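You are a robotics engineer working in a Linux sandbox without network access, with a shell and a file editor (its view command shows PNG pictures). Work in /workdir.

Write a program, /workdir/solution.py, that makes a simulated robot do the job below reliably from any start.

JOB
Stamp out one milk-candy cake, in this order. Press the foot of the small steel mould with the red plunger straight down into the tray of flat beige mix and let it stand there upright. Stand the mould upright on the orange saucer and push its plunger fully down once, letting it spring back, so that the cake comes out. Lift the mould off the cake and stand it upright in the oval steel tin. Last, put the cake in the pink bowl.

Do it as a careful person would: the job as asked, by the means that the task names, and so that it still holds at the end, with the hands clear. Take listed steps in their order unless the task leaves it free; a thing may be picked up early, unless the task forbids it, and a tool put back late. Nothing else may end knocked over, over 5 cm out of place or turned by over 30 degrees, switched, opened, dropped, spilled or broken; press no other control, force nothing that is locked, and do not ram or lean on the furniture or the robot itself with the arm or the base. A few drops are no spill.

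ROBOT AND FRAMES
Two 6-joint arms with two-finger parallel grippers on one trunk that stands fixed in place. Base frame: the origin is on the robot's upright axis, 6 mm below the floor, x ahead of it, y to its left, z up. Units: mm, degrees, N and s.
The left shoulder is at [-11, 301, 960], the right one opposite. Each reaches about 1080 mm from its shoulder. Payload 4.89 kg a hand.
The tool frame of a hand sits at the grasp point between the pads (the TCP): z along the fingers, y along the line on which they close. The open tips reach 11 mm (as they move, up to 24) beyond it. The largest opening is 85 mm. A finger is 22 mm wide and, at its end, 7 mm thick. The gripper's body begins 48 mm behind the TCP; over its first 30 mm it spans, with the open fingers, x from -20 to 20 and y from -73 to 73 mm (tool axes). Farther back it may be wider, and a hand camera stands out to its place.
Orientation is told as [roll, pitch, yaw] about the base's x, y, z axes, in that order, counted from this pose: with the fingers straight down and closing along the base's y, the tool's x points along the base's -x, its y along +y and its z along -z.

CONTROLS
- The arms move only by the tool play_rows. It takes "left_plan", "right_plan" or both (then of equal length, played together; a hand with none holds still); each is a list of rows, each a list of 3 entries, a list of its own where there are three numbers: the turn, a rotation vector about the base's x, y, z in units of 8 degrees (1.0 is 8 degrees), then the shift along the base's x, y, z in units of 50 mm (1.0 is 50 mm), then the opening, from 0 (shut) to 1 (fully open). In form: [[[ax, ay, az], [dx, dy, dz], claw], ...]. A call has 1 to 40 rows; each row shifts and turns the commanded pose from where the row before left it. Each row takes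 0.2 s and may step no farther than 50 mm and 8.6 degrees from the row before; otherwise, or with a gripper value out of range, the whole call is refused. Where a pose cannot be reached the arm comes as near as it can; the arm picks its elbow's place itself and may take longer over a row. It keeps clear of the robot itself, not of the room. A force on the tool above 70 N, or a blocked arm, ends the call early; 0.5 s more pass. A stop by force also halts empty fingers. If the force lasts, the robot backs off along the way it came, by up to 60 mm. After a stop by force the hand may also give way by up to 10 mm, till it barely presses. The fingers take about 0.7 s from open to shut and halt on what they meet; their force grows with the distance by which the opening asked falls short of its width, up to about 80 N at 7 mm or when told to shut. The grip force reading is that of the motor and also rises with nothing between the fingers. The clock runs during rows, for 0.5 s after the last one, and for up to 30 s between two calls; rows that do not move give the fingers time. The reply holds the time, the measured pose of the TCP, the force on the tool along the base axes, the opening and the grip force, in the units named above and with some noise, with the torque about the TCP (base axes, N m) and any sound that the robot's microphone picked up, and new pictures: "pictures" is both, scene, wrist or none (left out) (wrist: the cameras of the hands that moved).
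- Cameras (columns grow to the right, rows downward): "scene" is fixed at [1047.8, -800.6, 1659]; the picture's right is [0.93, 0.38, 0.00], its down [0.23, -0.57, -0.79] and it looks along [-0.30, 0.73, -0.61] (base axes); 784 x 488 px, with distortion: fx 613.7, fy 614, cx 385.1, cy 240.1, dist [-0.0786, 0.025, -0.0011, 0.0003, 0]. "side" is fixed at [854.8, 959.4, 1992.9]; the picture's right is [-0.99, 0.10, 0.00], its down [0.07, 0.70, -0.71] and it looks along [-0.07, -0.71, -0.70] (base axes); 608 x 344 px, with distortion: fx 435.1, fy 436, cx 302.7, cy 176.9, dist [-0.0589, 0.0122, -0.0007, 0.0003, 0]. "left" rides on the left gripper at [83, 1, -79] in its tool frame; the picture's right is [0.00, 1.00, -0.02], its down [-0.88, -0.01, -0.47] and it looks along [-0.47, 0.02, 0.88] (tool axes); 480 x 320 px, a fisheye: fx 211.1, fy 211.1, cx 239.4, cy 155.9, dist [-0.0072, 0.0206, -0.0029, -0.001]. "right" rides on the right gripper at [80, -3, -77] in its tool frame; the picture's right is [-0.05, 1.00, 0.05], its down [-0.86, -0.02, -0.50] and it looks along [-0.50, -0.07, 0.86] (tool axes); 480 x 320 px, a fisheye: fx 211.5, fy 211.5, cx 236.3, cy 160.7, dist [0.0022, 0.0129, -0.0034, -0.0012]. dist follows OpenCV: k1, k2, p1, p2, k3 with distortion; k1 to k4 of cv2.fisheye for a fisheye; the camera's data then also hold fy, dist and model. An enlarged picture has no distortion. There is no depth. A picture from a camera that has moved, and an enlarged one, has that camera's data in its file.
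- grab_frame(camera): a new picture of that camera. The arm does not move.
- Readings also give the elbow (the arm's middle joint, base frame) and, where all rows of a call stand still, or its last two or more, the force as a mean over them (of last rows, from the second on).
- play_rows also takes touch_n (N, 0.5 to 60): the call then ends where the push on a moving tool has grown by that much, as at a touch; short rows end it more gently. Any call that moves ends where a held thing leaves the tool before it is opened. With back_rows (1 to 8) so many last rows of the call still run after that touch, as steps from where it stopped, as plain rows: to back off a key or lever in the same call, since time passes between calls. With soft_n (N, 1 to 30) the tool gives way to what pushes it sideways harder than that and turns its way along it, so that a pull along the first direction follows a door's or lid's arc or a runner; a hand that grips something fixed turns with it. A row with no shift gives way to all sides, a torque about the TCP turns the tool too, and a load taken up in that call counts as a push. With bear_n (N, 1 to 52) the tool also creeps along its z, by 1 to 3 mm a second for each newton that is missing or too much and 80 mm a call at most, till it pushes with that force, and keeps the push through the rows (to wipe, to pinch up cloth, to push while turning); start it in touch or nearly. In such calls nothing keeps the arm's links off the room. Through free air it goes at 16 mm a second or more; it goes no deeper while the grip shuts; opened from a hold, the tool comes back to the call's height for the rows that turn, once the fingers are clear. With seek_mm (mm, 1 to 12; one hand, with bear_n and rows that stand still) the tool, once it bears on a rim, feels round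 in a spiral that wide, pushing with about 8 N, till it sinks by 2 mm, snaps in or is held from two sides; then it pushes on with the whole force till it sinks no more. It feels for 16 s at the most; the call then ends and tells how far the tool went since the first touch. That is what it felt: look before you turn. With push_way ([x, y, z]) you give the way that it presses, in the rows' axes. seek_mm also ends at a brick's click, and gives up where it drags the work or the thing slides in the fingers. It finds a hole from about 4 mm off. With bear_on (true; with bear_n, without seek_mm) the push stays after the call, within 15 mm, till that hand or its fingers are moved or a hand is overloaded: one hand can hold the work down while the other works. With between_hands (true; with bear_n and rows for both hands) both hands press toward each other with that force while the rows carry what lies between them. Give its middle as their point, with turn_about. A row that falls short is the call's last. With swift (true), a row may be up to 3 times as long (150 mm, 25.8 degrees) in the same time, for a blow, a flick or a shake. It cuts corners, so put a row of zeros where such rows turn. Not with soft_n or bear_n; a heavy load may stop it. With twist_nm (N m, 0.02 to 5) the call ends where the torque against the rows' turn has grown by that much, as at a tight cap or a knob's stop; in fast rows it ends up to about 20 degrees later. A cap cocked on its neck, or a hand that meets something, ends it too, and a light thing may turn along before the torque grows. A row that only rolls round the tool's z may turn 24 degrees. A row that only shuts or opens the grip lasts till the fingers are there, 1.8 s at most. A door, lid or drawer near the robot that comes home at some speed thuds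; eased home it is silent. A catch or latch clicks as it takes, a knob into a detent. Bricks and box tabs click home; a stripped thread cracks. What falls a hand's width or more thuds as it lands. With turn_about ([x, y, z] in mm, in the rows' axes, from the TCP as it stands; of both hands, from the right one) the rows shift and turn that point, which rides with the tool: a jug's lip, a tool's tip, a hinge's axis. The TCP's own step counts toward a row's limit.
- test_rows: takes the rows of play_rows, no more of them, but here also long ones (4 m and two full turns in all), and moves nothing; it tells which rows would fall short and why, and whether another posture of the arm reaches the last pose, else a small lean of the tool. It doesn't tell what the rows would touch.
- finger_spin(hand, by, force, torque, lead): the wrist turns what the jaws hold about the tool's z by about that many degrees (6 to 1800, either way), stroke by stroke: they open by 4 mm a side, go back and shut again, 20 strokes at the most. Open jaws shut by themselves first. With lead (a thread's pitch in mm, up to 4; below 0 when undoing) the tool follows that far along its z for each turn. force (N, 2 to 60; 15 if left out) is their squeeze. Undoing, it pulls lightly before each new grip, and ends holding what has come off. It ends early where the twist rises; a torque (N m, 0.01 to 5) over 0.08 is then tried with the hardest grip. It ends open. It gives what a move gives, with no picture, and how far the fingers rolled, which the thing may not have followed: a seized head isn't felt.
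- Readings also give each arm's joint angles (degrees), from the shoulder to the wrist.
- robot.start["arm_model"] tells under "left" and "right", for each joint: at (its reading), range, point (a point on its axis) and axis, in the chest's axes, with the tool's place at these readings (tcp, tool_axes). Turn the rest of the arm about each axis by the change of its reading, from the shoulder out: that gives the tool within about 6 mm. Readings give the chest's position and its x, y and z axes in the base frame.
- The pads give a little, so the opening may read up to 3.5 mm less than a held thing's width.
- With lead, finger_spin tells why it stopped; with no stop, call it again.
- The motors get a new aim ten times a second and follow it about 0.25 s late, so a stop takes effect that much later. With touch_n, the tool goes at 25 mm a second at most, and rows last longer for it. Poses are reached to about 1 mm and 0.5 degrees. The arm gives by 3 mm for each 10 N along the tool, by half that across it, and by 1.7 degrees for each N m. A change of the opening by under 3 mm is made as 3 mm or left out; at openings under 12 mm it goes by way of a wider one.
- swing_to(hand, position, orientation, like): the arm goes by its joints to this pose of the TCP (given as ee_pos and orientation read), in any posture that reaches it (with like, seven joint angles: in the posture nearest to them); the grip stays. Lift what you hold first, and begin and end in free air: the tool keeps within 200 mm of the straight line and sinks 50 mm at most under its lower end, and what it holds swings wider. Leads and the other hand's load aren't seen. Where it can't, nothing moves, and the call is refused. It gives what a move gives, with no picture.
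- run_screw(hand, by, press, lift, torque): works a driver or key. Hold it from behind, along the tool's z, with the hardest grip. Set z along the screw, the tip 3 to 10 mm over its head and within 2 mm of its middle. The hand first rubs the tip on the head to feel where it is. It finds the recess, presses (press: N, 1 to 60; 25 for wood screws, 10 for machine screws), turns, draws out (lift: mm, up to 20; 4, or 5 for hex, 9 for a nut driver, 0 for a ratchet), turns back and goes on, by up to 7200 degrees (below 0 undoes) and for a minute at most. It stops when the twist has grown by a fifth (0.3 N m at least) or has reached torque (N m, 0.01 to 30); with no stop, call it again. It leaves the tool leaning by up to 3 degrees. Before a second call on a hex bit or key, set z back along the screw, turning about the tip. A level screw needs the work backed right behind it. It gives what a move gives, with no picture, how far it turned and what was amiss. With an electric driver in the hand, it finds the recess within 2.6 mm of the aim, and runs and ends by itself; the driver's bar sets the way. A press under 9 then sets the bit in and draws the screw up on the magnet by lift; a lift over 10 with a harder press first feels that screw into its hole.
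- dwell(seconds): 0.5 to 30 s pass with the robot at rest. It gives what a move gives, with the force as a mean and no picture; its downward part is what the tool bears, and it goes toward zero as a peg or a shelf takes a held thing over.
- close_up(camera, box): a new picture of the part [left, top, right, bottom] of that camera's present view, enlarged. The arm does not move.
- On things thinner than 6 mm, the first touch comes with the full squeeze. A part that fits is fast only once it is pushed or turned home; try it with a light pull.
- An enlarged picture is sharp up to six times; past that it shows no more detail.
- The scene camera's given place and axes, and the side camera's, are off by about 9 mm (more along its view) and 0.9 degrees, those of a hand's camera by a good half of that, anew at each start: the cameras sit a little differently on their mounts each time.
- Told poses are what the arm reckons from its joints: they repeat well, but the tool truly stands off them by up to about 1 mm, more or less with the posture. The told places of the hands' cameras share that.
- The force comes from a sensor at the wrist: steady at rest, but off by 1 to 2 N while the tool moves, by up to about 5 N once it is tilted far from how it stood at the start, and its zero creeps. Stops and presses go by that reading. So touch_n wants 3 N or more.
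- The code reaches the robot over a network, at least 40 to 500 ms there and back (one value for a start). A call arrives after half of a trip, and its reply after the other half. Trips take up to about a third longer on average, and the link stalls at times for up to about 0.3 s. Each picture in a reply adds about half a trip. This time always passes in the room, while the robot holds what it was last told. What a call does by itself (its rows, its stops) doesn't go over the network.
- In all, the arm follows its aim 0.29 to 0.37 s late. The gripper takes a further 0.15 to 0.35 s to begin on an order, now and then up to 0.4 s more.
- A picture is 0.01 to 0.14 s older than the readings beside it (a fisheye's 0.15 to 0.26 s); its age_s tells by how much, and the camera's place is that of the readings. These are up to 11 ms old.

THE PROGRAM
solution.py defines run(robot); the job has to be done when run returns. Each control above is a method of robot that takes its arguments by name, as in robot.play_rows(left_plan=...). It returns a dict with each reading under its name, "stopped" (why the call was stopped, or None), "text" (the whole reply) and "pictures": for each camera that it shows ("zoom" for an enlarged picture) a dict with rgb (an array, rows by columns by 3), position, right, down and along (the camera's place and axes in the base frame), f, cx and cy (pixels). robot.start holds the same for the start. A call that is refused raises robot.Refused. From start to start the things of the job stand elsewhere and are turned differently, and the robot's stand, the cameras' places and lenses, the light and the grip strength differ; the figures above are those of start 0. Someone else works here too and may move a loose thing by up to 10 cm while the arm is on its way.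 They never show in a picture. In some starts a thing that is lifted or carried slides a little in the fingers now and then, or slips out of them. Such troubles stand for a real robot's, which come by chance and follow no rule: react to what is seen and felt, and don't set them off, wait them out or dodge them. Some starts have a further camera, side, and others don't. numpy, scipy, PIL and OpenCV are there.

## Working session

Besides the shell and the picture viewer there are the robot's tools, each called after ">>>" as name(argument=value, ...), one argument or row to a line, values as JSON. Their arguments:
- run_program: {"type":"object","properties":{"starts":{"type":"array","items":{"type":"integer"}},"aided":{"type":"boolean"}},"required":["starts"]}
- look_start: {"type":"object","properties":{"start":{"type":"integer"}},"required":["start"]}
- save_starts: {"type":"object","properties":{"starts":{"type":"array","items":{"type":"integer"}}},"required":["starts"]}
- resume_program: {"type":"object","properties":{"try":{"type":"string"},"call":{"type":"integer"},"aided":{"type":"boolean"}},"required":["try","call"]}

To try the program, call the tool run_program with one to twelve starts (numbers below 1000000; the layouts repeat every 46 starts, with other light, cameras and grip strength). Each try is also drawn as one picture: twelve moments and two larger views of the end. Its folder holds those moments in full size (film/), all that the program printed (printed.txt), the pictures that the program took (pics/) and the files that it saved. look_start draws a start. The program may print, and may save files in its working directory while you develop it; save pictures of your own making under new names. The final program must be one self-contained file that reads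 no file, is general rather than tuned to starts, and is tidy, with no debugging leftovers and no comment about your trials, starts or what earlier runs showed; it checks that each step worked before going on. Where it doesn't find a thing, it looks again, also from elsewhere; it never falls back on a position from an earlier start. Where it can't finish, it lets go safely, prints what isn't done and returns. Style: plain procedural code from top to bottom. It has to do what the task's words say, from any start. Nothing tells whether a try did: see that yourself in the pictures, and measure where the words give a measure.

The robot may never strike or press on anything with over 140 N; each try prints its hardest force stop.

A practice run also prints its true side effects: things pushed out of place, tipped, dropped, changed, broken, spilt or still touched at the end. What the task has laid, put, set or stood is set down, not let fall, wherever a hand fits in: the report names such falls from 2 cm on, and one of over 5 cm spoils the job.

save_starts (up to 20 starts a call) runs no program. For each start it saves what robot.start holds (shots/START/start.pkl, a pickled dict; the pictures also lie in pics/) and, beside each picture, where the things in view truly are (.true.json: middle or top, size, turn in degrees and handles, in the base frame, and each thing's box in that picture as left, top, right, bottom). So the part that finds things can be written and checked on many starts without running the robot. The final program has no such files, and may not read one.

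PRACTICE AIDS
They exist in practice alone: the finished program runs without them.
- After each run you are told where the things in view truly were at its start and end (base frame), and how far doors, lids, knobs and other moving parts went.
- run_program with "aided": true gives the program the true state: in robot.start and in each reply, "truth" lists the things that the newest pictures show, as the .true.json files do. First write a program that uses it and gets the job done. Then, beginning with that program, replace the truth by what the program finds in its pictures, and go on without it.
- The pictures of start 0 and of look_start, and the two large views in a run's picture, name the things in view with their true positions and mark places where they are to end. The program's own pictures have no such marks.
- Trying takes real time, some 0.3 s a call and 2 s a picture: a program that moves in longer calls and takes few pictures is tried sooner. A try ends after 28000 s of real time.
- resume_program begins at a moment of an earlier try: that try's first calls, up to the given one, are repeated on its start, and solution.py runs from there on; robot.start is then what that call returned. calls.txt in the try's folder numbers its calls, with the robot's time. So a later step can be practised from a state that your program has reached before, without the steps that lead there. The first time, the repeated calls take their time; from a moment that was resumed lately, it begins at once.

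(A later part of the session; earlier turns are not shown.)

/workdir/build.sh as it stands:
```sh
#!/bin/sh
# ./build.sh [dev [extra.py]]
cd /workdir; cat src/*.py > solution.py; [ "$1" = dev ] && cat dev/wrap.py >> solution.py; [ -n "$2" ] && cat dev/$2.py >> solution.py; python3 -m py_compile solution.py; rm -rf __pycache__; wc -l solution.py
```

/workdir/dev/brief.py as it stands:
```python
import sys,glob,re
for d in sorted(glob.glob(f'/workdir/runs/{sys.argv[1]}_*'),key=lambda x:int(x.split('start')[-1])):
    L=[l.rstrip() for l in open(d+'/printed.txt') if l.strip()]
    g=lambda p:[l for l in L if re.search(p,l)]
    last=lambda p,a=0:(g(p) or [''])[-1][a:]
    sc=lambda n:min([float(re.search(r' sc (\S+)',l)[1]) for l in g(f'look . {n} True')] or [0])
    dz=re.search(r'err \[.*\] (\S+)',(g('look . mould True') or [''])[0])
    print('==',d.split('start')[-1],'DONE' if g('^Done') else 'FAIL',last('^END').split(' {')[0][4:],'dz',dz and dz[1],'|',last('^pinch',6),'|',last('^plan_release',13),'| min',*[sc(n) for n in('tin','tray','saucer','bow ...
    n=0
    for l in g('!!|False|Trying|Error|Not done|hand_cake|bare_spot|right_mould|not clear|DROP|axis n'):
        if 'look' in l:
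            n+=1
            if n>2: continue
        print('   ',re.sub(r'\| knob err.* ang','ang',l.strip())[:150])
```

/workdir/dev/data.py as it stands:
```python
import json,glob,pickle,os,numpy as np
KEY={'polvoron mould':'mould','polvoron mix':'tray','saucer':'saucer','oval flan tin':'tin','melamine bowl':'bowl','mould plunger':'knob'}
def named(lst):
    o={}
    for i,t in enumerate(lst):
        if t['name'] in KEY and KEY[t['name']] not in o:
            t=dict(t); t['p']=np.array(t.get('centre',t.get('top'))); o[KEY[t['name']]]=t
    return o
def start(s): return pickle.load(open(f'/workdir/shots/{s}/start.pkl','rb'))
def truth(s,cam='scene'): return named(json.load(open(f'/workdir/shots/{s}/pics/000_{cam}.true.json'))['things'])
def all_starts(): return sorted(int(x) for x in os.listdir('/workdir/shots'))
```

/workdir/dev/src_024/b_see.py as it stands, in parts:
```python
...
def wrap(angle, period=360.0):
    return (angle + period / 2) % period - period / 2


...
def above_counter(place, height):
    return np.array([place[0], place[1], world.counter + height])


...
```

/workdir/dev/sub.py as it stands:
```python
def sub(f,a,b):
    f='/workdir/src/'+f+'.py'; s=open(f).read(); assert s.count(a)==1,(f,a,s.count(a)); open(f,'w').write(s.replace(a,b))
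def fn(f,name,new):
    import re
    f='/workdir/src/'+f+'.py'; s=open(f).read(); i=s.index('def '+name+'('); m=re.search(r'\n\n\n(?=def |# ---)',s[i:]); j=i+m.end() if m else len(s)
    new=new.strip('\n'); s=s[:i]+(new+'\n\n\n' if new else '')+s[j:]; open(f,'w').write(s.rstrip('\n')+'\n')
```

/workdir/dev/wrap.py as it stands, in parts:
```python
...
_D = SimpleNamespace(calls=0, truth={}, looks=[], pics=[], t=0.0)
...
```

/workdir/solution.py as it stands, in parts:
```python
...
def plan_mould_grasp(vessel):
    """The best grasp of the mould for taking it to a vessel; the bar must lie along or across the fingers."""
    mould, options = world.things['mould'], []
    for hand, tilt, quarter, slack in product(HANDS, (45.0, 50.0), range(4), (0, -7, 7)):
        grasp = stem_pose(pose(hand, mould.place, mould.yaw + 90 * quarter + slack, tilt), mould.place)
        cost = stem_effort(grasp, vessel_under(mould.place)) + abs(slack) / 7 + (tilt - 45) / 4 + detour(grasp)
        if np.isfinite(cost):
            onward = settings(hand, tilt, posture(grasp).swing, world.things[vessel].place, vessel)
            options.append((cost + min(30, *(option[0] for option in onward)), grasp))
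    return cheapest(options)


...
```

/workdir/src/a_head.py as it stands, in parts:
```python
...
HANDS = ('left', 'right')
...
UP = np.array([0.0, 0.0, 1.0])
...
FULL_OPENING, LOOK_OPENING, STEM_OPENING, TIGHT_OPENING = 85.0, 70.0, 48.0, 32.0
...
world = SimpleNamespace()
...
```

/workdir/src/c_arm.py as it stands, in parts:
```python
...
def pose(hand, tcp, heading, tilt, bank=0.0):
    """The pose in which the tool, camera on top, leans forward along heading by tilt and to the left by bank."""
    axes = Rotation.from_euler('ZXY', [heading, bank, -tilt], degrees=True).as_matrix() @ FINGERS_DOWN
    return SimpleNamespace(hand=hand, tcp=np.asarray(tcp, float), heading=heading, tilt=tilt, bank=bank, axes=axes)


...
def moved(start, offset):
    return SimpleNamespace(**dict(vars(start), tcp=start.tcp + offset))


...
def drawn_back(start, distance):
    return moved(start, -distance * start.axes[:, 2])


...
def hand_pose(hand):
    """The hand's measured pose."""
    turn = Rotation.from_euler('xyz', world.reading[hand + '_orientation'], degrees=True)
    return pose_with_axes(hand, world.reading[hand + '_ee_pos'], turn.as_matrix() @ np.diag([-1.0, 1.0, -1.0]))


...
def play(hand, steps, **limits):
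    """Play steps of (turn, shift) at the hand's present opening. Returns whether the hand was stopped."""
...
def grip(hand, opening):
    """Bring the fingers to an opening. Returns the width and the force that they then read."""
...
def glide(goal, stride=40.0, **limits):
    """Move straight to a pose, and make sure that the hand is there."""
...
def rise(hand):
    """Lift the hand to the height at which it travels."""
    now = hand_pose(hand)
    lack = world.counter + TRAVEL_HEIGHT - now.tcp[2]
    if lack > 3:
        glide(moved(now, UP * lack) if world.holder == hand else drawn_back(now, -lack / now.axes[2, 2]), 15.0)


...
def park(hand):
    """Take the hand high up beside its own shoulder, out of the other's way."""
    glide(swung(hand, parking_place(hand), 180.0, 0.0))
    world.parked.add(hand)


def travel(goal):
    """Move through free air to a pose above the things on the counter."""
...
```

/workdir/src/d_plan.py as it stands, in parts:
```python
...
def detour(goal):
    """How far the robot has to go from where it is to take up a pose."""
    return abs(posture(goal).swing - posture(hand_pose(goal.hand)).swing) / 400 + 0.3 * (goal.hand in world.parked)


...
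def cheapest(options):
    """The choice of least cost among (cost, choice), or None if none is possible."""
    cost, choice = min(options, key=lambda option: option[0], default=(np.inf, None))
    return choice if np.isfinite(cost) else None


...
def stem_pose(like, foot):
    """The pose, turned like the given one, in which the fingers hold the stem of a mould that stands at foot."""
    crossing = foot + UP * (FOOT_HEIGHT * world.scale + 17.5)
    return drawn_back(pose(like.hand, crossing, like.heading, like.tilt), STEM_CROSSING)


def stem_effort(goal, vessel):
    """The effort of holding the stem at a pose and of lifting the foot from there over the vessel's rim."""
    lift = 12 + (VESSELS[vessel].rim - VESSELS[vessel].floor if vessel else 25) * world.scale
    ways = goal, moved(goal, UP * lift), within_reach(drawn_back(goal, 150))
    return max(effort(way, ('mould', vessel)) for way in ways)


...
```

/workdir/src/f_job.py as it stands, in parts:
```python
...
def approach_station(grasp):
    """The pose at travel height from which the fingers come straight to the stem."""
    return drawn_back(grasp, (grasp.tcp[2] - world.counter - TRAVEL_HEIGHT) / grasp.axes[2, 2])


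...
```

```bash
cd /workdir && cat > dev/e9.py <<'EOF'


def _run(robot):
    start = robot.start
    world.robot, world.reading = robot, start
    world.base = {hand: np.add(start['chest position'], start['arm_model'][hand]['point'][0]) for hand in HANDS}
    world.opening = {hand: LOOK_OPENING for hand in HANDS}
    world.parked, world.camera_error, world.things, world.to_find = set(), {}, {}, []
    world.holder = world.held = None
    for hand in HANDS: park(hand)
    robot.grab_frame(camera='scene'); T = _D.truth['mould']
    world.counter = T['foot_top_z'][0]; world.scale = _D.truth['tin']['size'][0] / 144
    def state(hand):
        for c in ('scene', hand): robot.grab_frame(camera=c)
        T = _D.truth['mould']; return f"{T['p'][:2] - P[:2]} yaw {wrap(T['yaw'] - Y, 180):.0f} tilt {T['tilt']}" + '?' * (T['call'] < _D.calls - 1)
    for tilt, slack in product((45., 52., 58.), (15, 25, 35, 45, 60, 75)):
        T = _D.truth['mould']; P = above_counter(T['p'], 0); Y = T['yaw']
        if T['tilt'] > 10: break
        gs = [stem_pose(pose(h, P, Y + q + s * slack, tilt), P) for h in HANDS for q in (0, 180) for s in (-1, 1)]
        g = cheapest([(stem_effort(g, None) + 3 * detour(g), g) for g in gs])
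        if g is None: continue
        world.opening[g.hand] = STEM_OPENING
        try:
            travel(approach_station(g)); glide(drawn_back(g, 65), 25.0); glide(g, touch_n=6)
            w = grip(g.hand, 0.0); F = world.reading[g.hand + '_force']; glide(moved(g, UP * 20), 5.0); a = state(g.hand)
            glide(moved(g, UP * 5)); play(g.hand, [(np.zeros(3), -UP * 1.2)] * 10, touch_n=4); grip(g.hand, STEM_OPENING); glide(drawn_back(hand_pose(g.hand), 15), 5.0); rise(g.hand)
            print('RES', tilt, slack, w, F, '| held', a, '| after', state(g.hand))
        except Mishap as m:
            print('RES', tilt, slack, m); grip(g.hand, STEM_OPENING); rise(g.hand); state(g.hand)
EOF
./build.sh dev e9
```

```text
1632 solution.py
```

>>> run_program(
  starts=[47,78],
  aided=true,
)

```text
start 47: the program ran to its end; ended at 494 s after 269 calls; force stops 0; side effects: none; picture: runs/029_start47/film.png
truly, at the start (base frame, mm): polvoron mould middle [604.0, -120.0, 859.0], turned 163.0 degrees; polvoron mix top [754.0, 121.0, 835.0], turned 174.0 degrees; saucer middle [781.0, 411.0, 827.0], turned -95.0 degrees; mould plunger middle [604.0, -120.0, 915.0], slid to -0.0 (shut 0.0, open 11.0); oval flan tin middle [675.0, -376.0, 836.0], turned -149.0 degrees; melamine bowl middle [899.0, 70.0, 845.0], turned -168.0 degrees; tray of polvoron mix middle [754.0, 121.0, 833.0], turned 174.0 degrees; saucer middle [908.0, 219.0, 827.0], turned 174.0 degrees
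truly, at the end (base frame, mm): polvoron mould middle [619.0, -139.0, 859.0], turned 168.0 degrees; polvoron mix top [754.0, 121.0, 835.0], turned 174.0 degrees; saucer middle [781.0, 411.0, 827.0], turned -95.0 degrees; mould plunger middle [619.0, -139.0, 915.0], slid to -0.0 (shut 0.0, open 11.0); oval flan tin middle [675.0, -376.0, 836.0], turned -149.0 degrees; melamine bowl middle [899.0, 70.0, 845.0], turned -168.0 degrees; tray of polvoron mix middle [754.0, 121.0, 833.0], turned 174.0 degrees; ice block middle [889.0, -68.0, 840.0], turned 159.0 degrees; ice block middle [894.0, -117.0, 840.0], turned 159.0 degrees; ice tub middle [902.0, -95.0, 834.0], turned 159.0 degrees; saucer middle [908.0, 219.0, 827.0], turned 174.0 degrees; ice block middle [930.0, -84.0, 840.0], turned 159.0 degrees; bowl cabinet left drawer middle [741.0, 130.0, 633.0], slid to 0.0 (shut 0.0, open 304.0); garlic clove middle [853.0, -233.0, 826.0], turned -86.0 degrees; garlic clove middle [827.0, -272.0, 825.0], turned -34.0 degrees; bowl cabinet right drawer middle [713.0, -165.0, 633.0], slid to 0.0 (shut 0.0, open 304.0)
truly, parts that move: mould plunger slides from 0 (shut) to 11 (open) mm: -0 at the start, -0 to -0 on the way, -0 at the end; bowl cabinet right drawer slides from 0 (shut) to 304 (open) mm: 0 at the start, 0 to 0 on the way, 0 at the end; bowl cabinet left drawer slides from 0 (shut) to 304 (open) mm: 0 at the start, 0 to 0 on the way, 0 at the end

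start 78: the program ran to its end; ended at 501 s after 267 calls; force stops 0; side effects: none; picture: runs/029_start78/film.png
truly, at the start (base frame, mm): polvoron mould middle [730.0, -83.0, 963.0], turned -83.0 degrees; polvoron mix top [884.0, 136.0, 937.0], turned 178.0 degrees; saucer middle [789.0, 356.0, 928.0], turned -16.0 degrees; mould plunger middle [730.0, -83.0, 1028.0], slid to -0.0 (shut 0.0, open 13.0); oval flan tin middle [829.0, -305.0, 937.0], turned -161.0 degrees; melamine bowl middle [1059.0, 104.0, 948.0], turned -173.0 degrees
truly, at the end (base frame, mm): polvoron mould middle [731.0, -71.0, 963.0], turned -83.0 degrees; polvoron mix top [884.0, 136.0, 937.0], turned 178.0 degrees; saucer middle [789.0, 356.0, 928.0], turned -16.0 degrees; mould plunger middle [731.0, -71.0, 1028.0], slid to -0.0 (shut 0.0, open 13.0); oval flan tin middle [829.0, -305.0, 937.0], turned -161.0 degrees; melamine bowl middle [1059.0, 104.0, 948.0], turned -173.0 degrees; tray of polvoron mix middle [884.0, 136.0, 934.0], turned 178.0 degrees
truly, parts that move: mould plunger slides from 0 (shut) to 13 (open) mm: -0 at the start, -0 to -0 on the way, -0 at the end; bowl cabinet left drawer slides from 0 (shut) to 346 (open) mm: 0 at the start, 0 to 0 on the way, 0 at the end; bowl cabinet right drawer slides from 0 (shut) to 346 (open) mm: 0 at the start, 0 to 0 on the way, 0 at the end
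```

```bash
cd /workdir && for r in runs/029_*; do echo $r; grep "RES\|Error\|END" $r/printed.txt | cut -c1-170; done
```

```text
runs/029_start47
RES 45.0 15 (16.5, 27.7) [1.3, 0.5, 0.6] | held [0. 1.] yaw -5 tilt 0 | after [-1.  1.] yaw -5 tilt 0
RES 45.0 25 (16.5, 28.0) [1.9, -0.2, 0.2] | held [ 1. -1.] yaw -16 tilt 0 | after [ 1. -1.] yaw -16 tilt 0
RES 45.0 35 (16.5, 28.3) [0.6, 1.0, 0.4] | held [-1. -1.] yaw 26 tilt 0 | after [0. 0.] yaw 25 tilt 0
RES 45.0 45 (16.5, 28.3) [2.5, -0.1, 1.1] | held [ 3. -4.] yaw -4 tilt 5 | after [ 4. -7.] yaw 5 tilt 0
RES 45.0 60 (16.8, 27.7) [2.7, -0.3, 3.6] | held [ 4. -7.] yaw -24 tilt 3 | after [ 3. -9.] yaw -25 tilt 0
RES 45.0 75 (16.8, 27.9) [2.4, -0.6, -0.2] | held [0. 0.] yaw 0 tilt 0 | after [0. 0.] yaw 0 tilt 0
RES 52.0 15 (16.5, 27.3) [1.4, 0.5, 0.7] | held [1. 0.] yaw 5 tilt 0 | after [ 0. -1.] yaw 5 tilt 0
RES 52.0 25 (16.5, 27.5) [2.2, 0.2, 0.3] | held [0. 1.] yaw -17 tilt 1 | after [0. 1.] yaw -17 tilt 0
RES 52.0 35 (16.5, 27.9) [1.8, 0.9, 0.6] | held [ 3. -1.] yaw 4 tilt 1 | after [ 3. -1.] yaw 4 tilt 0
RES 52.0 45 (16.5, 27.8) [0.6, 1.1, 0.9] | held [2. 0.] yaw 4 tilt 2 | after [3. 1.] yaw 0 tilt 0
RES 52.0 60 (16.5, 28.3) [-4.3, -3.4, -1.0] | held [1. 0.] yaw 0 tilt 0 | after [0. 0.] yaw 0 tilt 0
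RES 52.0 75 (16.8, 27.9) [-3.5, -2.9, -0.9] | held [1. 0.] yaw 0 tilt 1 | after [1. 0.] yaw 0 tilt 0
RES 58.0 15 (16.5, 27.4) [2.7, 0.7, 0.8] | held [-4.  2.] yaw 3 tilt 18 | after [ 2. -2.] yaw 6 tilt 0
RES 58.0 25 (16.5, 27.9) [1.2, 0.9, 0.6] | held [0. 0.] yaw 0 tilt 0 | after [0. 0.] yaw 0 tilt 0
RES 58.0 35 (16.5, 28.6) [0.7, 0.5, 0.7] | held [ 0. -1.] yaw 0 tilt 0 | after [-1.  0.] yaw 0 tilt 0
RES 58.0 45 (16.5, 27.8) [3.2, -0.7, 0.3] | held [0. 3.] yaw 19 tilt 15 | after [0. 0.] yaw 22 tilt 0
RES 58.0 60 (16.5, 27.9) [-5.1, -2.6, 0.1] | held [0. 0.] yaw 0 tilt 0 | after [0. 0.] yaw 1 tilt 0
RES 58.0 75 (16.8, 27.6) [-4.6, -3.1, -0.1] | held [0. 0.] yaw 0 tilt 0 | after [ 0. -1.] yaw 0 tilt 0
END calls 269 pics 73 t 493.4 scale 0.882 counter 819.0 {} cpu 2
runs/029_start78
RES 45.0 15 (18.9, 52.4) [0.7, -1.4, 2.0] | held [0. 0.] yaw 7 tilt 1 | after [0. 1.] yaw 7 tilt 0
RES 45.0 25 (18.9, 52.4) [-0.1, -1.0, 2.0] | held [-2.  2.] yaw 18 tilt 2 | after [-2.  3.] yaw 18 tilt 0
RES 45.0 35 (18.9, 52.3) [-1.4, 0.8, 0.0] | held [ 3. -1.] yaw 1 tilt 4 | after [1. 0.] yaw -1 tilt 0
RES 45.0 45 (18.9, 53.1) [-1.4, -1.5, 1.4] | held [2. 0.] yaw 1 tilt 5 | after [1. 8.] yaw -20 tilt 0
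RES 45.0 60 (18.9, 52.6) [-1.0, 0.4, 0.0] | held [0. 0.] yaw 0 tilt 1 | after [0. 0.] yaw -1 tilt 0
RES 45.0 75 (18.9, 52.5) [-1.8, 0.9, -0.7] | held [0. 0.] yaw -1 tilt 1 | after [1. 0.] yaw 0 tilt 0
RES 52.0 15 (18.9, 52.9) [-0.6, 1.4, -0.8] | held [1. 0.] yaw -2 tilt 0 | after [ 0. -1.] yaw -3 tilt 0
RES 52.0 25 (18.9, 52.5) [-0.8, 1.3, -1.1] | held [0. 0.] yaw 0 tilt 0 | after [-1.  1.] yaw -1 tilt 0
RES 52.0 35 (18.9, 53.0) [-0.9, 0.8, -0.6] | held [ 0. -1.] yaw 0 tilt 1 | after [0. 1.] yaw 0 tilt 0
RES 52.0 45 (18.9, 52.3) [-1.2, 0.1, -1.2] | held [0. 0.] yaw 0 tilt 0 | after [0. 0.] yaw 0 tilt 0
RES 52.0 60 (18.9, 52.3) [-1.6, 0.2, -0.6] | held [0. 1.] yaw 0 tilt 0 | after [-1.  0.] yaw 0 tilt 0
RES 52.0 75 (18.9, 52.6) [-2.6, 0.6, -0.6] | held [1. 0.] yaw 0 tilt 0 | after [0. 0.] yaw 1 tilt 0
RES 58.0 15 (18.9, 52.7) [0.3, -1.6, 1.2] | held [1. 0.] yaw 0 tilt 0 | after [1. 0.] yaw 0 tilt 0
RES 58.0 25 (18.9, 52.3) [0.8, 0.0, 0.6] | held [0. 0.] yaw 0 tilt 0 | after [ 0. -1.] yaw 0 tilt 0
RES 58.0 35 (18.9, 52.6) [2.0, 1.3, 2.1] | held [0. 0.] yaw 1 tilt 0 | after [0. 0.] yaw 0 tilt 0
RES 58.0 45 (18.9, 52.5) [1.6, 1.6, 1.7] | held [0. 0.] yaw 0 tilt 0 | after [ 0. -1.] yaw 0 tilt 0
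RES 58.0 60 (18.9, 52.6) [-2.4, 1.5, -0.8] | held [0. 0.] yaw 0 tilt 0 | after [1. 1.] yaw 0 tilt 0
RES 58.0 75 (18.9, 52.9) [-2.4, 0.7, -0.2] | held [0. 0.] yaw 0 tilt 0 | after [0. 0.] yaw 0 tilt 0
END calls 267 pics 73 t 500.8 scale 1.000 counter 918.0 {} cpu 2
```

```bash
cd /workdir; python3 - <<'EOF'
exec(open('dev/sub.py').read())
sub('d_plan','''to a vessel; the bar must lie along or across the fingers."""''','''to a vessel, with the bar along or across the fingers if it can."""''')
sub('d_plan',"range(4), (0, -7, 7)):","range(4), (0, -7, 7, -15, 15, -25, 25, -38, 38)):")
sub('d_plan',"+ abs(slack) / 7 +","+ (slack / 7) ** 2 +")
EOF
./build.sh; awk 'length>120' solution.py; export OMP_NUM_THREADS=1 OPENBLAS_NUM_THREADS=1; (python3 dev/dry.py 5 13 45 > /tmp/dry.txt 2>&1 &) ; ./build.sh dev drop
```

```text
1522 solution.py
1630 solution.py
```

>>> run_program(
  starts=[249,253,246,252,239,240],
  aided=true,
)

```text
start 249: the program ran to its end; ended at 260 s after 142 calls; force stops 0; side effects: saucer tipped; saucer on the floor; saucer was pushed out of place; picture: runs/030_start249/film.png
truly, at the start (base frame, mm): polvoron mould middle [818.0, 474.0, 995.0], turned 60.0 degrees; polvoron mix top [469.0, 709.0, 968.0], turned -134.0 degrees; saucer middle [190.0, 945.0, 959.0], turned 161.0 degrees; mould plunger middle [818.0, 474.0, 1061.0], slid to -0.0 (shut 0.0, open 13.0); oval flan tin middle [867.0, 305.0, 969.0], turned -13.0 degrees; melamine bowl middle [616.0, 820.0, 979.0], turned -145.0 degrees; tray of polvoron mix middle [469.0, 709.0, 966.0], turned -134.0 degrees
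truly, at the end (base frame, mm): polvoron mould middle [471.0, 702.0, 1015.0], turned 108.0 degrees; polvoron mix top [469.0, 709.0, 968.0], turned -134.0 degrees; saucer middle [-275.0, 1368.0, 14.0], turned -39.0 degrees; mould plunger middle [471.0, 702.0, 1081.0], slid to -0.0 (shut 0.0, open 13.0); oval flan tin middle [867.0, 305.0, 969.0], turned -13.0 degrees; melamine bowl middle [616.0, 820.0, 979.0], turned -145.0 degrees; tray of polvoron mix middle [469.0, 709.0, 966.0], turned -134.0 degrees
truly, parts that move: mould plunger slides from 0 (shut) to 13 (open) mm: -0 at the start, -0 to 11.1 on the way, -0 at the end; bowl cabinet right drawer slides from 0 (shut) to 354 (open) mm: 0 at the start, 0 to 0 on the way, 0 at the end; ice crusher lid turns from 0 (shut) to 110 (open) degrees: -0 at the start, -0 to -0 on the way, -0 at the end; ice crusher crank turns from 0 (shut) to 360 (open) degrees: 0 at the start, 0 to 0 on the way, 0 at the end; bowl cabinet left drawer slides from 0 (shut) to 354 (open) mm: 0 at the start, 0 to 0 on the way, 0 at the end; baking cabinet right drawer slides from 0 (shut) to 354 (open) mm: 0 at the start, 0 to 0 on the way, 0 at the end; sealer time dial turns from 0 (shut) to 240 (open) degrees: 0 at the start, 0 to 0 on the way, 0 at the end; baking cabinet left drawer slides from 0 (shut) to 354 (open) mm: 0 at the start, 0 to 0 on the way, 0 at the end

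start 253: the program ran to its end; ended at 442 s after 229 calls; force stops 0; side effects: saucer was pushed out of place; picture: runs/030_start253/film.png
truly, at the start (base frame, mm): polvoron mould middle [318.0, -1143.0, 849.0], turned 13.0 degrees; polvoron mix top [315.0, -943.0, 826.0], turned -166.0 degrees; saucer middle [403.0, -584.0, 818.0], turned 66.0 degrees; mould plunger middle [318.0, -1143.0, 906.0], slid to -0.0 (shut 0.0, open 11.0); oval flan tin middle [286.0, -1439.0, 826.0], turned -91.0 degrees; melamine bowl middle [618.0, -1039.0, 836.0], turned -4.0 degrees
truly, at the end (base frame, mm): polvoron mould middle [490.0, -963.0, 849.0], turned -168.0 degrees; polvoron mix top [315.0, -943.0, 826.0], turned -166.0 degrees; saucer middle [326.0, -582.0, 818.0], turned 53.0 degrees; mould plunger middle [490.0, -963.0, 906.0], slid to -0.0 (shut 0.0, open 11.0); oval flan tin middle [286.0, -1439.0, 826.0], turned -91.0 degrees; melamine bowl middle [618.0, -1039.0, 836.0], turned -4.0 degrees
truly, parts that move: mould plunger slides from 0 (shut) to 11 (open) mm: -0 at the start, -0 to 11.2 on the way, -0 at the end; bowl cabinet left drawer slides from 0 (shut) to 306 (open) mm: 0 at the start, 0 to 0 on the way, 0 at the end; bowl cabinet right drawer slides from 0 (shut) to 306 (open) mm: 53.8 at the start, 53.8 to 53.8 on the way, 53.8 at the end; ice crusher lid turns from 0 (shut) to 110 (open) degrees: -0 at the start, -0 to -0 on the way, -0 at the end; ice crusher crank turns from 0 (shut) to 360 (open) degrees: 0 at the start, 0 to 0 on the way, 0 at the end; sealer arm turns from 0 (shut) to 50 (open) degrees: -0 at the start, -0 to -0 on the way, -0 at the end; baking cabinet right drawer slides from 0 (shut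) to 306 (open) mm: 0 at the start, 0 to 0 on the way, 0 at the end; sealer time dial turns from 0 (shut) to 240 (open) degrees: 0 at the start, 0 to 0 on the way, 0 at the end

start 246: the program ran to its end; ended at 508 s after 255 calls; force stops 0; side effects: none; picture: runs/030_start246/film.png
truly, at the start (base frame, mm): polvoron mould middle [1020.0, -801.0, 870.0], turned -108.0 degrees; polvoron mix top [896.0, -503.0, 847.0], turned -123.0 degrees; saucer middle [604.0, -380.0, 839.0], turned -19.0 degrees; mould plunger middle [1020.0, -801.0, 928.0], slid to -0.0 (shut 0.0, open 11.0); oval flan tin middle [1064.0, -684.0, 847.0], turned 163.0 degrees; melamine bowl middle [1033.0, -394.0, 857.0], turned -123.0 degrees; sealer arm middle [663.0, 123.0, 1015.0], turned to -0.0 degrees (shut 0.0, open 50.0); impulse sealer middle [666.0, 50.0, 873.0], turned -43.0 degrees; sealer time dial middle [735.0, -56.0, 866.0], turned to 0.0 degrees (shut 0.0, open 240.0); lined paper pouch middle [747.0, -171.0, 831.0], its own corners [[664.0, -191.0, 831.0], [733.0, -254.0, 831.0], [829.0, -151.0, 831.0], [760.0, -87.0, 831.0]], 100% lying open; impulse sealer plug middle [650.0, 374.0, 1018.0], turned -43.0 degrees; impulse sealer cord middle [638.0, 317.0, 872.0]
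truly, at the end (base frame, mm): polvoron mould middle [1065.0, -685.0, 874.0], turned 147.0 degrees; polvoron mix top [896.0, -503.0, 847.0], turned -123.0 degrees; saucer middle [604.0, -380.0, 839.0], turned -19.0 degrees; mould plunger middle [1065.0, -685.0, 931.0], slid to -0.0 (shut 0.0, open 11.0); oval flan tin middle [1064.0, -684.0, 847.0], turned 163.0 degrees; melamine bowl middle [996.0, -398.0, 857.0], turned -123.0 degrees; floor fan vanes middle [459.0, 726.0, 938.0], turned to 0.0 degrees (shut 0.0, open 180.0)
truly, parts that move: mould plunger slides from 0 (shut) to 11 (open) mm: -0 at the start, -0 to 11.3 on the way, -0 at the end; sealer arm turns from 0 (shut) to 50 (open) degrees: -0 at the start, -0 to -0 on the way, -0 at the end; sealer time dial turns from 0 (shut) to 240 (open) degrees: 0 at the start, 0 to 0 on the way, 0 at the end; floor fan vanes turns from 0 (shut) to 180 (open) degrees: 0 at the start, 0 to 0 on the way, 0 at the end; ice crusher crank turns from 0 (shut) to 360 (open) degrees: 0 at the start, 0 to 0 on the way, 0 at the end; bowl cabinet left drawer slides from 0 (shut) to 307 (open) mm: 0 at the start, 0 to 0 on the way, 0 at the end; bowl cabinet right drawer slides from 0 (shut) to 307 (open) mm: 0 at the start, 0 to 0 on the way, 0 at the end; ice crusher lid turns from 0 (shut) to 110 (open) degrees: -0 at the start, -0 to -0 on the way, -0 at the end

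start 252: the program ran to its end; ended at 408 s after 240 calls; force stops 0; side effects: none; picture: runs/030_start252/film.png
truly, at the start (base frame, mm): polvoron mould middle [1035.0, 187.0, 890.0], turned 46.0 degrees; polvoron mix top [751.0, 473.0, 865.0], turned -145.0 degrees; saucer middle [458.0, 656.0, 858.0], turned -143.0 degrees; mould plunger middle [1035.0, 187.0, 949.0], slid to -0.0 (shut 0.0, open 12.0); oval flan tin middle [842.0, 262.0, 866.0], turned 4.0 degrees; melamine bowl middle [857.0, 592.0, 876.0], turned -140.0 degrees; lined paper pouch middle [564.0, 810.0, 849.0], its own corners [[481.0, 784.0, 849.0], [557.0, 723.0, 849.0], [647.0, 836.0, 849.0], [572.0, 896.0, 849.0]], 100% lying open; saucer middle [741.0, 683.0, 858.0], turned -129.0 degrees; tray of polvoron mix middle [751.0, 473.0, 863.0], turned -145.0 degrees; sealer time dial middle [545.0, 927.0, 885.0], turned to 0.0 degrees (shut 0.0, open 240.0)
truly, at the end (base frame, mm): polvoron mould middle [845.0, 264.0, 894.0], turned 28.0 degrees; polvoron mix top [751.0, 473.0, 865.0], turned -145.0 degrees; saucer middle [459.0, 656.0, 858.0], turned -144.0 degrees; mould plunger middle [845.0, 264.0, 952.0], slid to -0.0 (shut 0.0, open 12.0); oval flan tin middle [842.0, 262.0, 866.0], turned 4.0 degrees; melamine bowl middle [857.0, 592.0, 876.0], turned -140.0 degrees
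truly, parts that move: mould plunger slides from 0 (shut) to 12 (open) mm: -0 at the start, -0 to 11.6 on the way, -0 at the end; sealer time dial turns from 0 (shut) to 240 (open) degrees: 0 at the start, 0 to 0 on the way, 0 at the end; bowl cabinet right drawer slides from 0 (shut) to 316 (open) mm: 51.6 at the start, 51.6 to 51.6 on the way, 51.6 at the end; ice crusher lid turns from 0 (shut) to 110 (open) degrees: -0 at the start, -0 to -0 on the way, -0 at the end; baking cabinet right drawer slides from 0 (shut) to 316 (open) mm: 0 at the start, 0 to 0 on the way, 0 at the end; bowl cabinet left drawer slides from 0 (shut) to 316 (open) mm: 0 at the start, 0 to 0 on the way, 0 at the end; ice crusher crank turns from 0 (shut) to 360 (open) degrees: 0 at the start, 0 to 0 on the way, 0 at the end; baking cabinet left drawer slides from 0 (shut) to 316 (open) mm: 0 at the start, 0 to 0 on the way, 0 at the end

start 239: the program ran to its end; ended at 430 s after 229 calls; force stops 0; side effects: none; picture: runs/030_start239/film.png
truly, at the start (base frame, mm): polvoron mould middle [868.0, -70.0, 844.0], turned -174.0 degrees; polvoron mix top [700.0, 201.0, 821.0], turned -170.0 degrees; saucer middle [615.0, 363.0, 813.0], turned -2.0 degrees; mould plunger middle [868.0, -70.0, 901.0], slid to -0.0 (shut 0.0, open 11.0); oval flan tin middle [781.0, -291.0, 821.0], turned -121.0 degrees; melamine bowl middle [925.0, 200.0, 831.0], turned -111.0 degrees; tray of polvoron mix middle [700.0, 201.0, 819.0], turned -170.0 degrees
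truly, at the end (base frame, mm): polvoron mould middle [781.0, -291.0, 848.0], turned 159.0 degrees; polvoron mix top [700.0, 201.0, 821.0], turned -170.0 degrees; saucer middle [615.0, 363.0, 813.0], turned -2.0 degrees; mould plunger middle [781.0, -291.0, 905.0], slid to -0.0 (shut 0.0, open 11.0); oval flan tin middle [781.0, -291.0, 821.0], turned -121.0 degrees; melamine bowl middle [925.0, 200.0, 831.0], turned -111.0 degrees
truly, parts that move: mould plunger slides from 0 (shut) to 11 (open) mm: -0 at the start, -0 to 11.1 on the way, -0 at the end; ice crusher crank turns from 0 (shut) to 360 (open) degrees: 0 at the start, 0 to 0 on the way, 0 at the end; bowl cabinet right drawer slides from 0 (shut) to 304 (open) mm: 46 at the start, 46 to 46 on the way, 46 at the end; bowl cabinet left drawer slides from 0 (shut) to 304 (open) mm: 0 at the start, 0 to 0 on the way, 0 at the end; ice crusher lid turns from 0 (shut) to 110 (open) degrees: -0 at the start, -0 to -0 on the way, -0 at the end; baking cabinet right drawer slides from 0 (shut) to 304 (open) mm: 0 at the start, 0 to 0 on the way, 0 at the end; sealer time dial turns from 0 (shut) to 240 (open) degrees: 0 at the start, 0 to 0 on the way, 0 at the end

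start 240: the program ran to its end; ended at 833 s after 392 calls; force stops 0; side effects: none; picture: runs/030_start240/film.png
truly, at the start (base frame, mm): polvoron mould middle [780.0, -80.0, 967.0], turned -126.0 degrees; polvoron mix top [789.0, 44.0, 941.0], turned 176.0 degrees; saucer middle [733.0, 242.0, 932.0], turned 66.0 degrees; mould plunger middle [780.0, -80.0, 1031.0], slid to -0.0 (shut 0.0, open 13.0); oval flan tin middle [736.0, -297.0, 941.0], turned 22.0 degrees; melamine bowl middle [1000.0, 10.0, 952.0], turned -156.0 degrees
truly, at the end (base frame, mm): polvoron mould middle [735.0, -298.0, 971.0], turned -26.0 degrees; polvoron mix top [789.0, 44.0, 941.0], turned 176.0 degrees; saucer middle [733.0, 242.0, 932.0], turned 67.0 degrees; mould plunger middle [735.0, -298.0, 1035.0], slid to -0.0 (shut 0.0, open 13.0); oval flan tin middle [736.0, -297.0, 941.0], turned 22.0 degrees; melamine bowl middle [1000.0, 10.0, 952.0], turned -156.0 degrees
truly, parts that move: mould plunger slides from 0 (shut) to 13 (open) mm: -0 at the start, -0 to 12.6 on the way, -0 at the end; bowl cabinet left drawer slides from 0 (shut) to 343 (open) mm: 0 at the start, 0 to 0 on the way, 0 at the end; ice crusher lid turns from 0 (shut) to 110 (open) degrees: -0 at the start, -0 to -0 on the way, -0 at the end; bowl cabinet right drawer slides from 0 (shut) to 343 (open) mm: 53.2 at the start, 53.2 to 53.2 on the way, 53.2 at the end; ice crusher crank turns from 0 (shut) to 360 (open) degrees: 0 at the start, 0 to 0 on the way, 0 at the end; baking cabinet right drawer slides from 0 (shut) to 343 (open) mm: 0 at the start, 0 to 0 on the way, 0 at the end; sealer time dial turns from 0 (shut) to 240 (open) degrees: 0 at the start,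 0 to 0 on the way, 0 at the end
```

```bash
cd /workdir && python3 dev/brief.py 030 | cut -c1-190; cat /tmp/dry.txt
```

```text
== 239 DONE calls 229 pics 91 t 430.0 scale 0.889 counter 803.7 dz -1.3 | seen 38.8 read 37.3 asked 36.5 gf 1.7 | 25.0 l sw346 t20 b0 span711 fall 5 | min 0.63 0.72 0.71 0.58 0.65
    DROPPED tray [681.9 197.3 972.7] 0.0
    Trying again, because test drop
    63 axis n3 knob [693.6 203.5 115.5] a [  1.4  -0.4 100. ] sc 0.34 ang 0.8 stem err [1.7 1.8 2.2]
    DROPPED cake [638.6 347.  973.9]
    Trying again, because test drop
== 240 DONE calls 392 pics 149 t 832.5 scale 0.998 counter 921.3 dz -0.7 | seen 34.1 read 34.1 asked 33.2 gf 4.4 | 42.5 l sw14 t38 b0 span812 fall 9 | min 0.63 0.65 0.73 0.54 0.8
    Trying again, because stopped in row 4 (right hand): the held thing left the tool; the commanded pose is now the measured one
    64 axis n3 knob [915.4 -89.7  12.5] a [99.7  7.4 -0.3] sc 0.40 ang 5.6 stem err [ 0.7 -1.2 -6.5]
    [64 t101] right_mould
    [64 t101] bare_spot
    !! mould moved [851. -93. 941.] -> [ 775. -146.  941.] tilt 96 calls 66..82
    92 axis n3 knob [ 721.6 -180.3   16.9] a [-84.7 -53.   -4.4] sc 0.37 ang 3.7 stem err [ 0.9 -0.8  0.4]
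    [92 t170] right_mould
    [92 t170] bare_spot
    !! mould moved [ 775. -146.  941.] -> [712. -79. 967.] tilt 0 calls 101..117
    127 axis n3 knob [711.9 -80.6 109.2] a [ -0.5  -0.9 100. ] sc 0.35 ang 0.6 stem err [ 0.2 -1.  -0. ]
    DROPPED saucer [ 722.4  239.7 1091.7] 0.0
    Trying again, because test drop
    184 axis n3 knob [861.1 272.1  14.2] a [ 94.2  23.7 -23.9] sc 0.40 ang 0.7 stem err [ 0.1 -1.   0.3]
    [184 t350] right_mould
    [184 t350] bare_spot
    !! mould moved [801. 258. 950.] -> [ 782. -144.  941.] tilt 96 calls 186..208
    218 axis n3 knob [809.9 -88.2  12.7] a [41.4 90.7 -7.9] sc 0.37 ang 1.5 stem err [ 2.7 -2.7 -1.7]
    [218 t439] right_mould
    [218 t439] bare_spot
    !! mould moved [ 782. -144.  941.] -> [ 694. -116.  967.] tilt 0 calls 224..242
    252 axis n3 knob [ 693.5 -117.   110. ] a [ -1.5  -0.4 100. ] sc 0.33 ang 0.9 stem err [ 0.4 -0.7  0.8]
    DROPPED cake [ 747.5  221.8 1091.1]
    Trying again, because test drop
== 246 DONE calls 255 pics 101 t 507.5 scale 0.902 counter 827.4 dz -3.6 | seen 31.0 read 29.9 asked 29.1 gf 2.6 | 25.0 r sw346 t20 b0 span756 fall 3 | min 0.62 0.67 0.73 0.77 0.83
    DROPPED tray [ 892.8 -498.2  996.9] 0.0
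    Trying again, because test drop
    59 axis n3 knob [ 852.9 -472.2   31.2] a [-80.1  59.6  -5.4] sc 0.45 ang 3.1 stem err [ 0.9 -0.3 -2.6]
    [59 t104] right_mould
    [59 t104] bare_spot
    !! mould moved [ 898. -506.  864.] -> [ 758. -411.  870.] tilt 0 calls 61..78
    88 axis n3 knob [ 757.9 -411.8   99.7] a [ -0.4   2.  100. ] sc 0.31 ang 1.2 stem err [ 0.2 -2.1  0.2]
    DROPPED cake [ 802.5 -384.5  996.8]
    Trying again, because test drop
    !! bowl moved [1033. -394.  857.] -> [ 996. -398.  857.] tilt 0 calls 232..234
    234 look r bowl False sw346 t25 h105
== 249 FAIL calls 142 pics 56 t 259.4 scale 1.027 counter 948.9 dz -0.1 |  |  | min 0.56 0.62 0.74 0.76 0
    DROPPED saucer [ 194.9  937.4 1119.3] 25.1
    Trying again, because test drop
    !! saucer moved [190. 945. 959.] -> [ 111. 1005.  959.] tilt 0 calls 73..75
    Trying again, because stopped in row 1 (left hand): the force on the tool changed by as much as was asked; the commanded pose now lies on the row's li
    !! saucer moved [ 111. 1005.  959.] -> [ 108. 1007.  959.] tilt 0 calls 75..82
    !! saucer moved [ 108. 1007.  959.] -> [  32. 1071.  959.] tilt 0 calls 84..86
    Trying again, because stopped in row 1 (left hand): the force on the tool changed by as much as was asked; the commanded pose now lies on the row's li
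    !! saucer moved [  32. 1071.  959.] -> [  30. 1073.  959.] tilt 0 calls 86..93
    !! saucer moved [  30. 1073.  959.] -> [ -35. 1145.  959.] tilt 0 calls 95..97
    Trying again, because stopped in row 2 (left hand): the force on the tool changed by as much as was asked; the commanded pose now lies on the row's li
    !! saucer moved [ -35. 1145.  959.] -> [ -37. 1148.  959.] tilt 0 calls 97..103
    !! saucer moved [ -37. 1148.  959.] -> [-113. 1197.  959.] tilt 0 calls 106..108
    Trying again, because stopped in row 2 (left hand): the force on the tool changed by as much as was asked; the commanded pose now lies on the row's li
    114 look l saucer False sw14 t45 h135
    117 look l saucer False sw14 t45 h170
    Not done: standing it on the saucer, pushing its plunger, standing it in the tin, putting the cake in the bowl; the saucer is not to be seen where and
== 252 DONE calls 240 pics 90 t 407.9 scale 0.919 counter 846.9 dz -2.1 | seen 35.9 read 34.3 asked 33.5 gf 2.3 | 25.0 l sw346 t22 b0 span633 fall 2 | min 0.65 0.68 0.75 0.71 0.88
    Trying again, because stopped in row 2 (left hand): the force on the tool changed by as much as was asked; the commanded pose now lies on the row's li
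    DROPPED tin [462.  646.8 982.6] 0.0
    Trying again, because test drop
    139 axis n3 knob [457.3 655.9 105.3] a [  0.2   1.4 100. ] sc 0.47 ang 0.8 stem err [-0.8  0.1 -1.7]
    DROPPED cake [ 490.1  644.3 1016.7]
    Trying again, because test drop
== 253 FAIL calls 229 pics 89 t 442.0 scale 0.888 counter 809.9 dz 0.9 |  |  | min 0.61 0.58 0.58 0.75 0
    DROPPED saucer [ 315.7 -932.4  945.3] 22.1
    Trying again, because test drop
    !! saucer moved [ 403. -584.  818.] -> [ 392. -583.  818.] tilt 0 calls 79..81
    Trying again, because stopped in row 1 (right hand): the force on the tool changed by as much as was asked; the commanded pose now lies on the row's l
    !! saucer moved [ 394. -583.  818.] -> [ 320. -582.  818.] tilt 1 calls 90..92
    Trying again, because stopped in row 1 (right hand): the force on the tool changed by as much as was asked; the commanded pose now lies on the row's l
    Trying again, because stopped in row 2 (right hand): the force on the tool changed by as much as was asked; the commanded pose now lies on the row's l
    Trying again, because stopped in row 1 (right hand): the force on the tool changed by as much as was asked; the commanded pose now lies on the row's l
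    !! saucer moved [ 318. -581.  818.] -> [ 326. -582.  818.] tilt 0 calls 121..125
    127 look r mould False sw253 t45 h170
    139 axis n3 knob [ 223.3 -587.5   30.7] a [-99.2 -11.8   3.6] sc 0.50 ang 0.5 stem err [3.3 0.5 3.9]
    [139 t230] right_mould
    [139 t230] bare_spot
    !! mould moved [ 277. -581.  834.] -> [  310. -1180.   826.] tilt 96 calls 141..157
    167 axis n3 knob [  286.7 -1132.2    11.1] a [-51.   85.2 -11.7] sc 0.38 ang 1.8 stem err [5.  0.1 1.6]
    [167 t298] right_mould
    [167 t298] bare_spot
    !! mould moved [  310. -1180.   826.] -> [ 490. -963.  849.] tilt 0 calls 169..185
    195 axis n3 knob [ 492.2 -963.    93.6] a [  1.4   2.1 100. ] sc 0.34 ang 1.5 stem err [ 1.4 -1.2 -2.5]
    Trying again, because stopped in row 3 (right hand): the force on the tool changed by as much as was asked; the commanded pose now lies on the row's l
    Trying again, because stopped in row 2 (right hand): the force on the tool changed by as much as was asked; the commanded pose now lies on the row's l
    Not done: standing it on the saucer, pushing its plunger, standing it in the tin, putting the cake in the bowl; a step went wrong too often.
272 runs; done 272 min span [206, 211, 211, 216, 221, 226, 230, 238] min ahead [81, 81, 81, 81, 81, 81, 81, 81] relays 17 handover 4
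```

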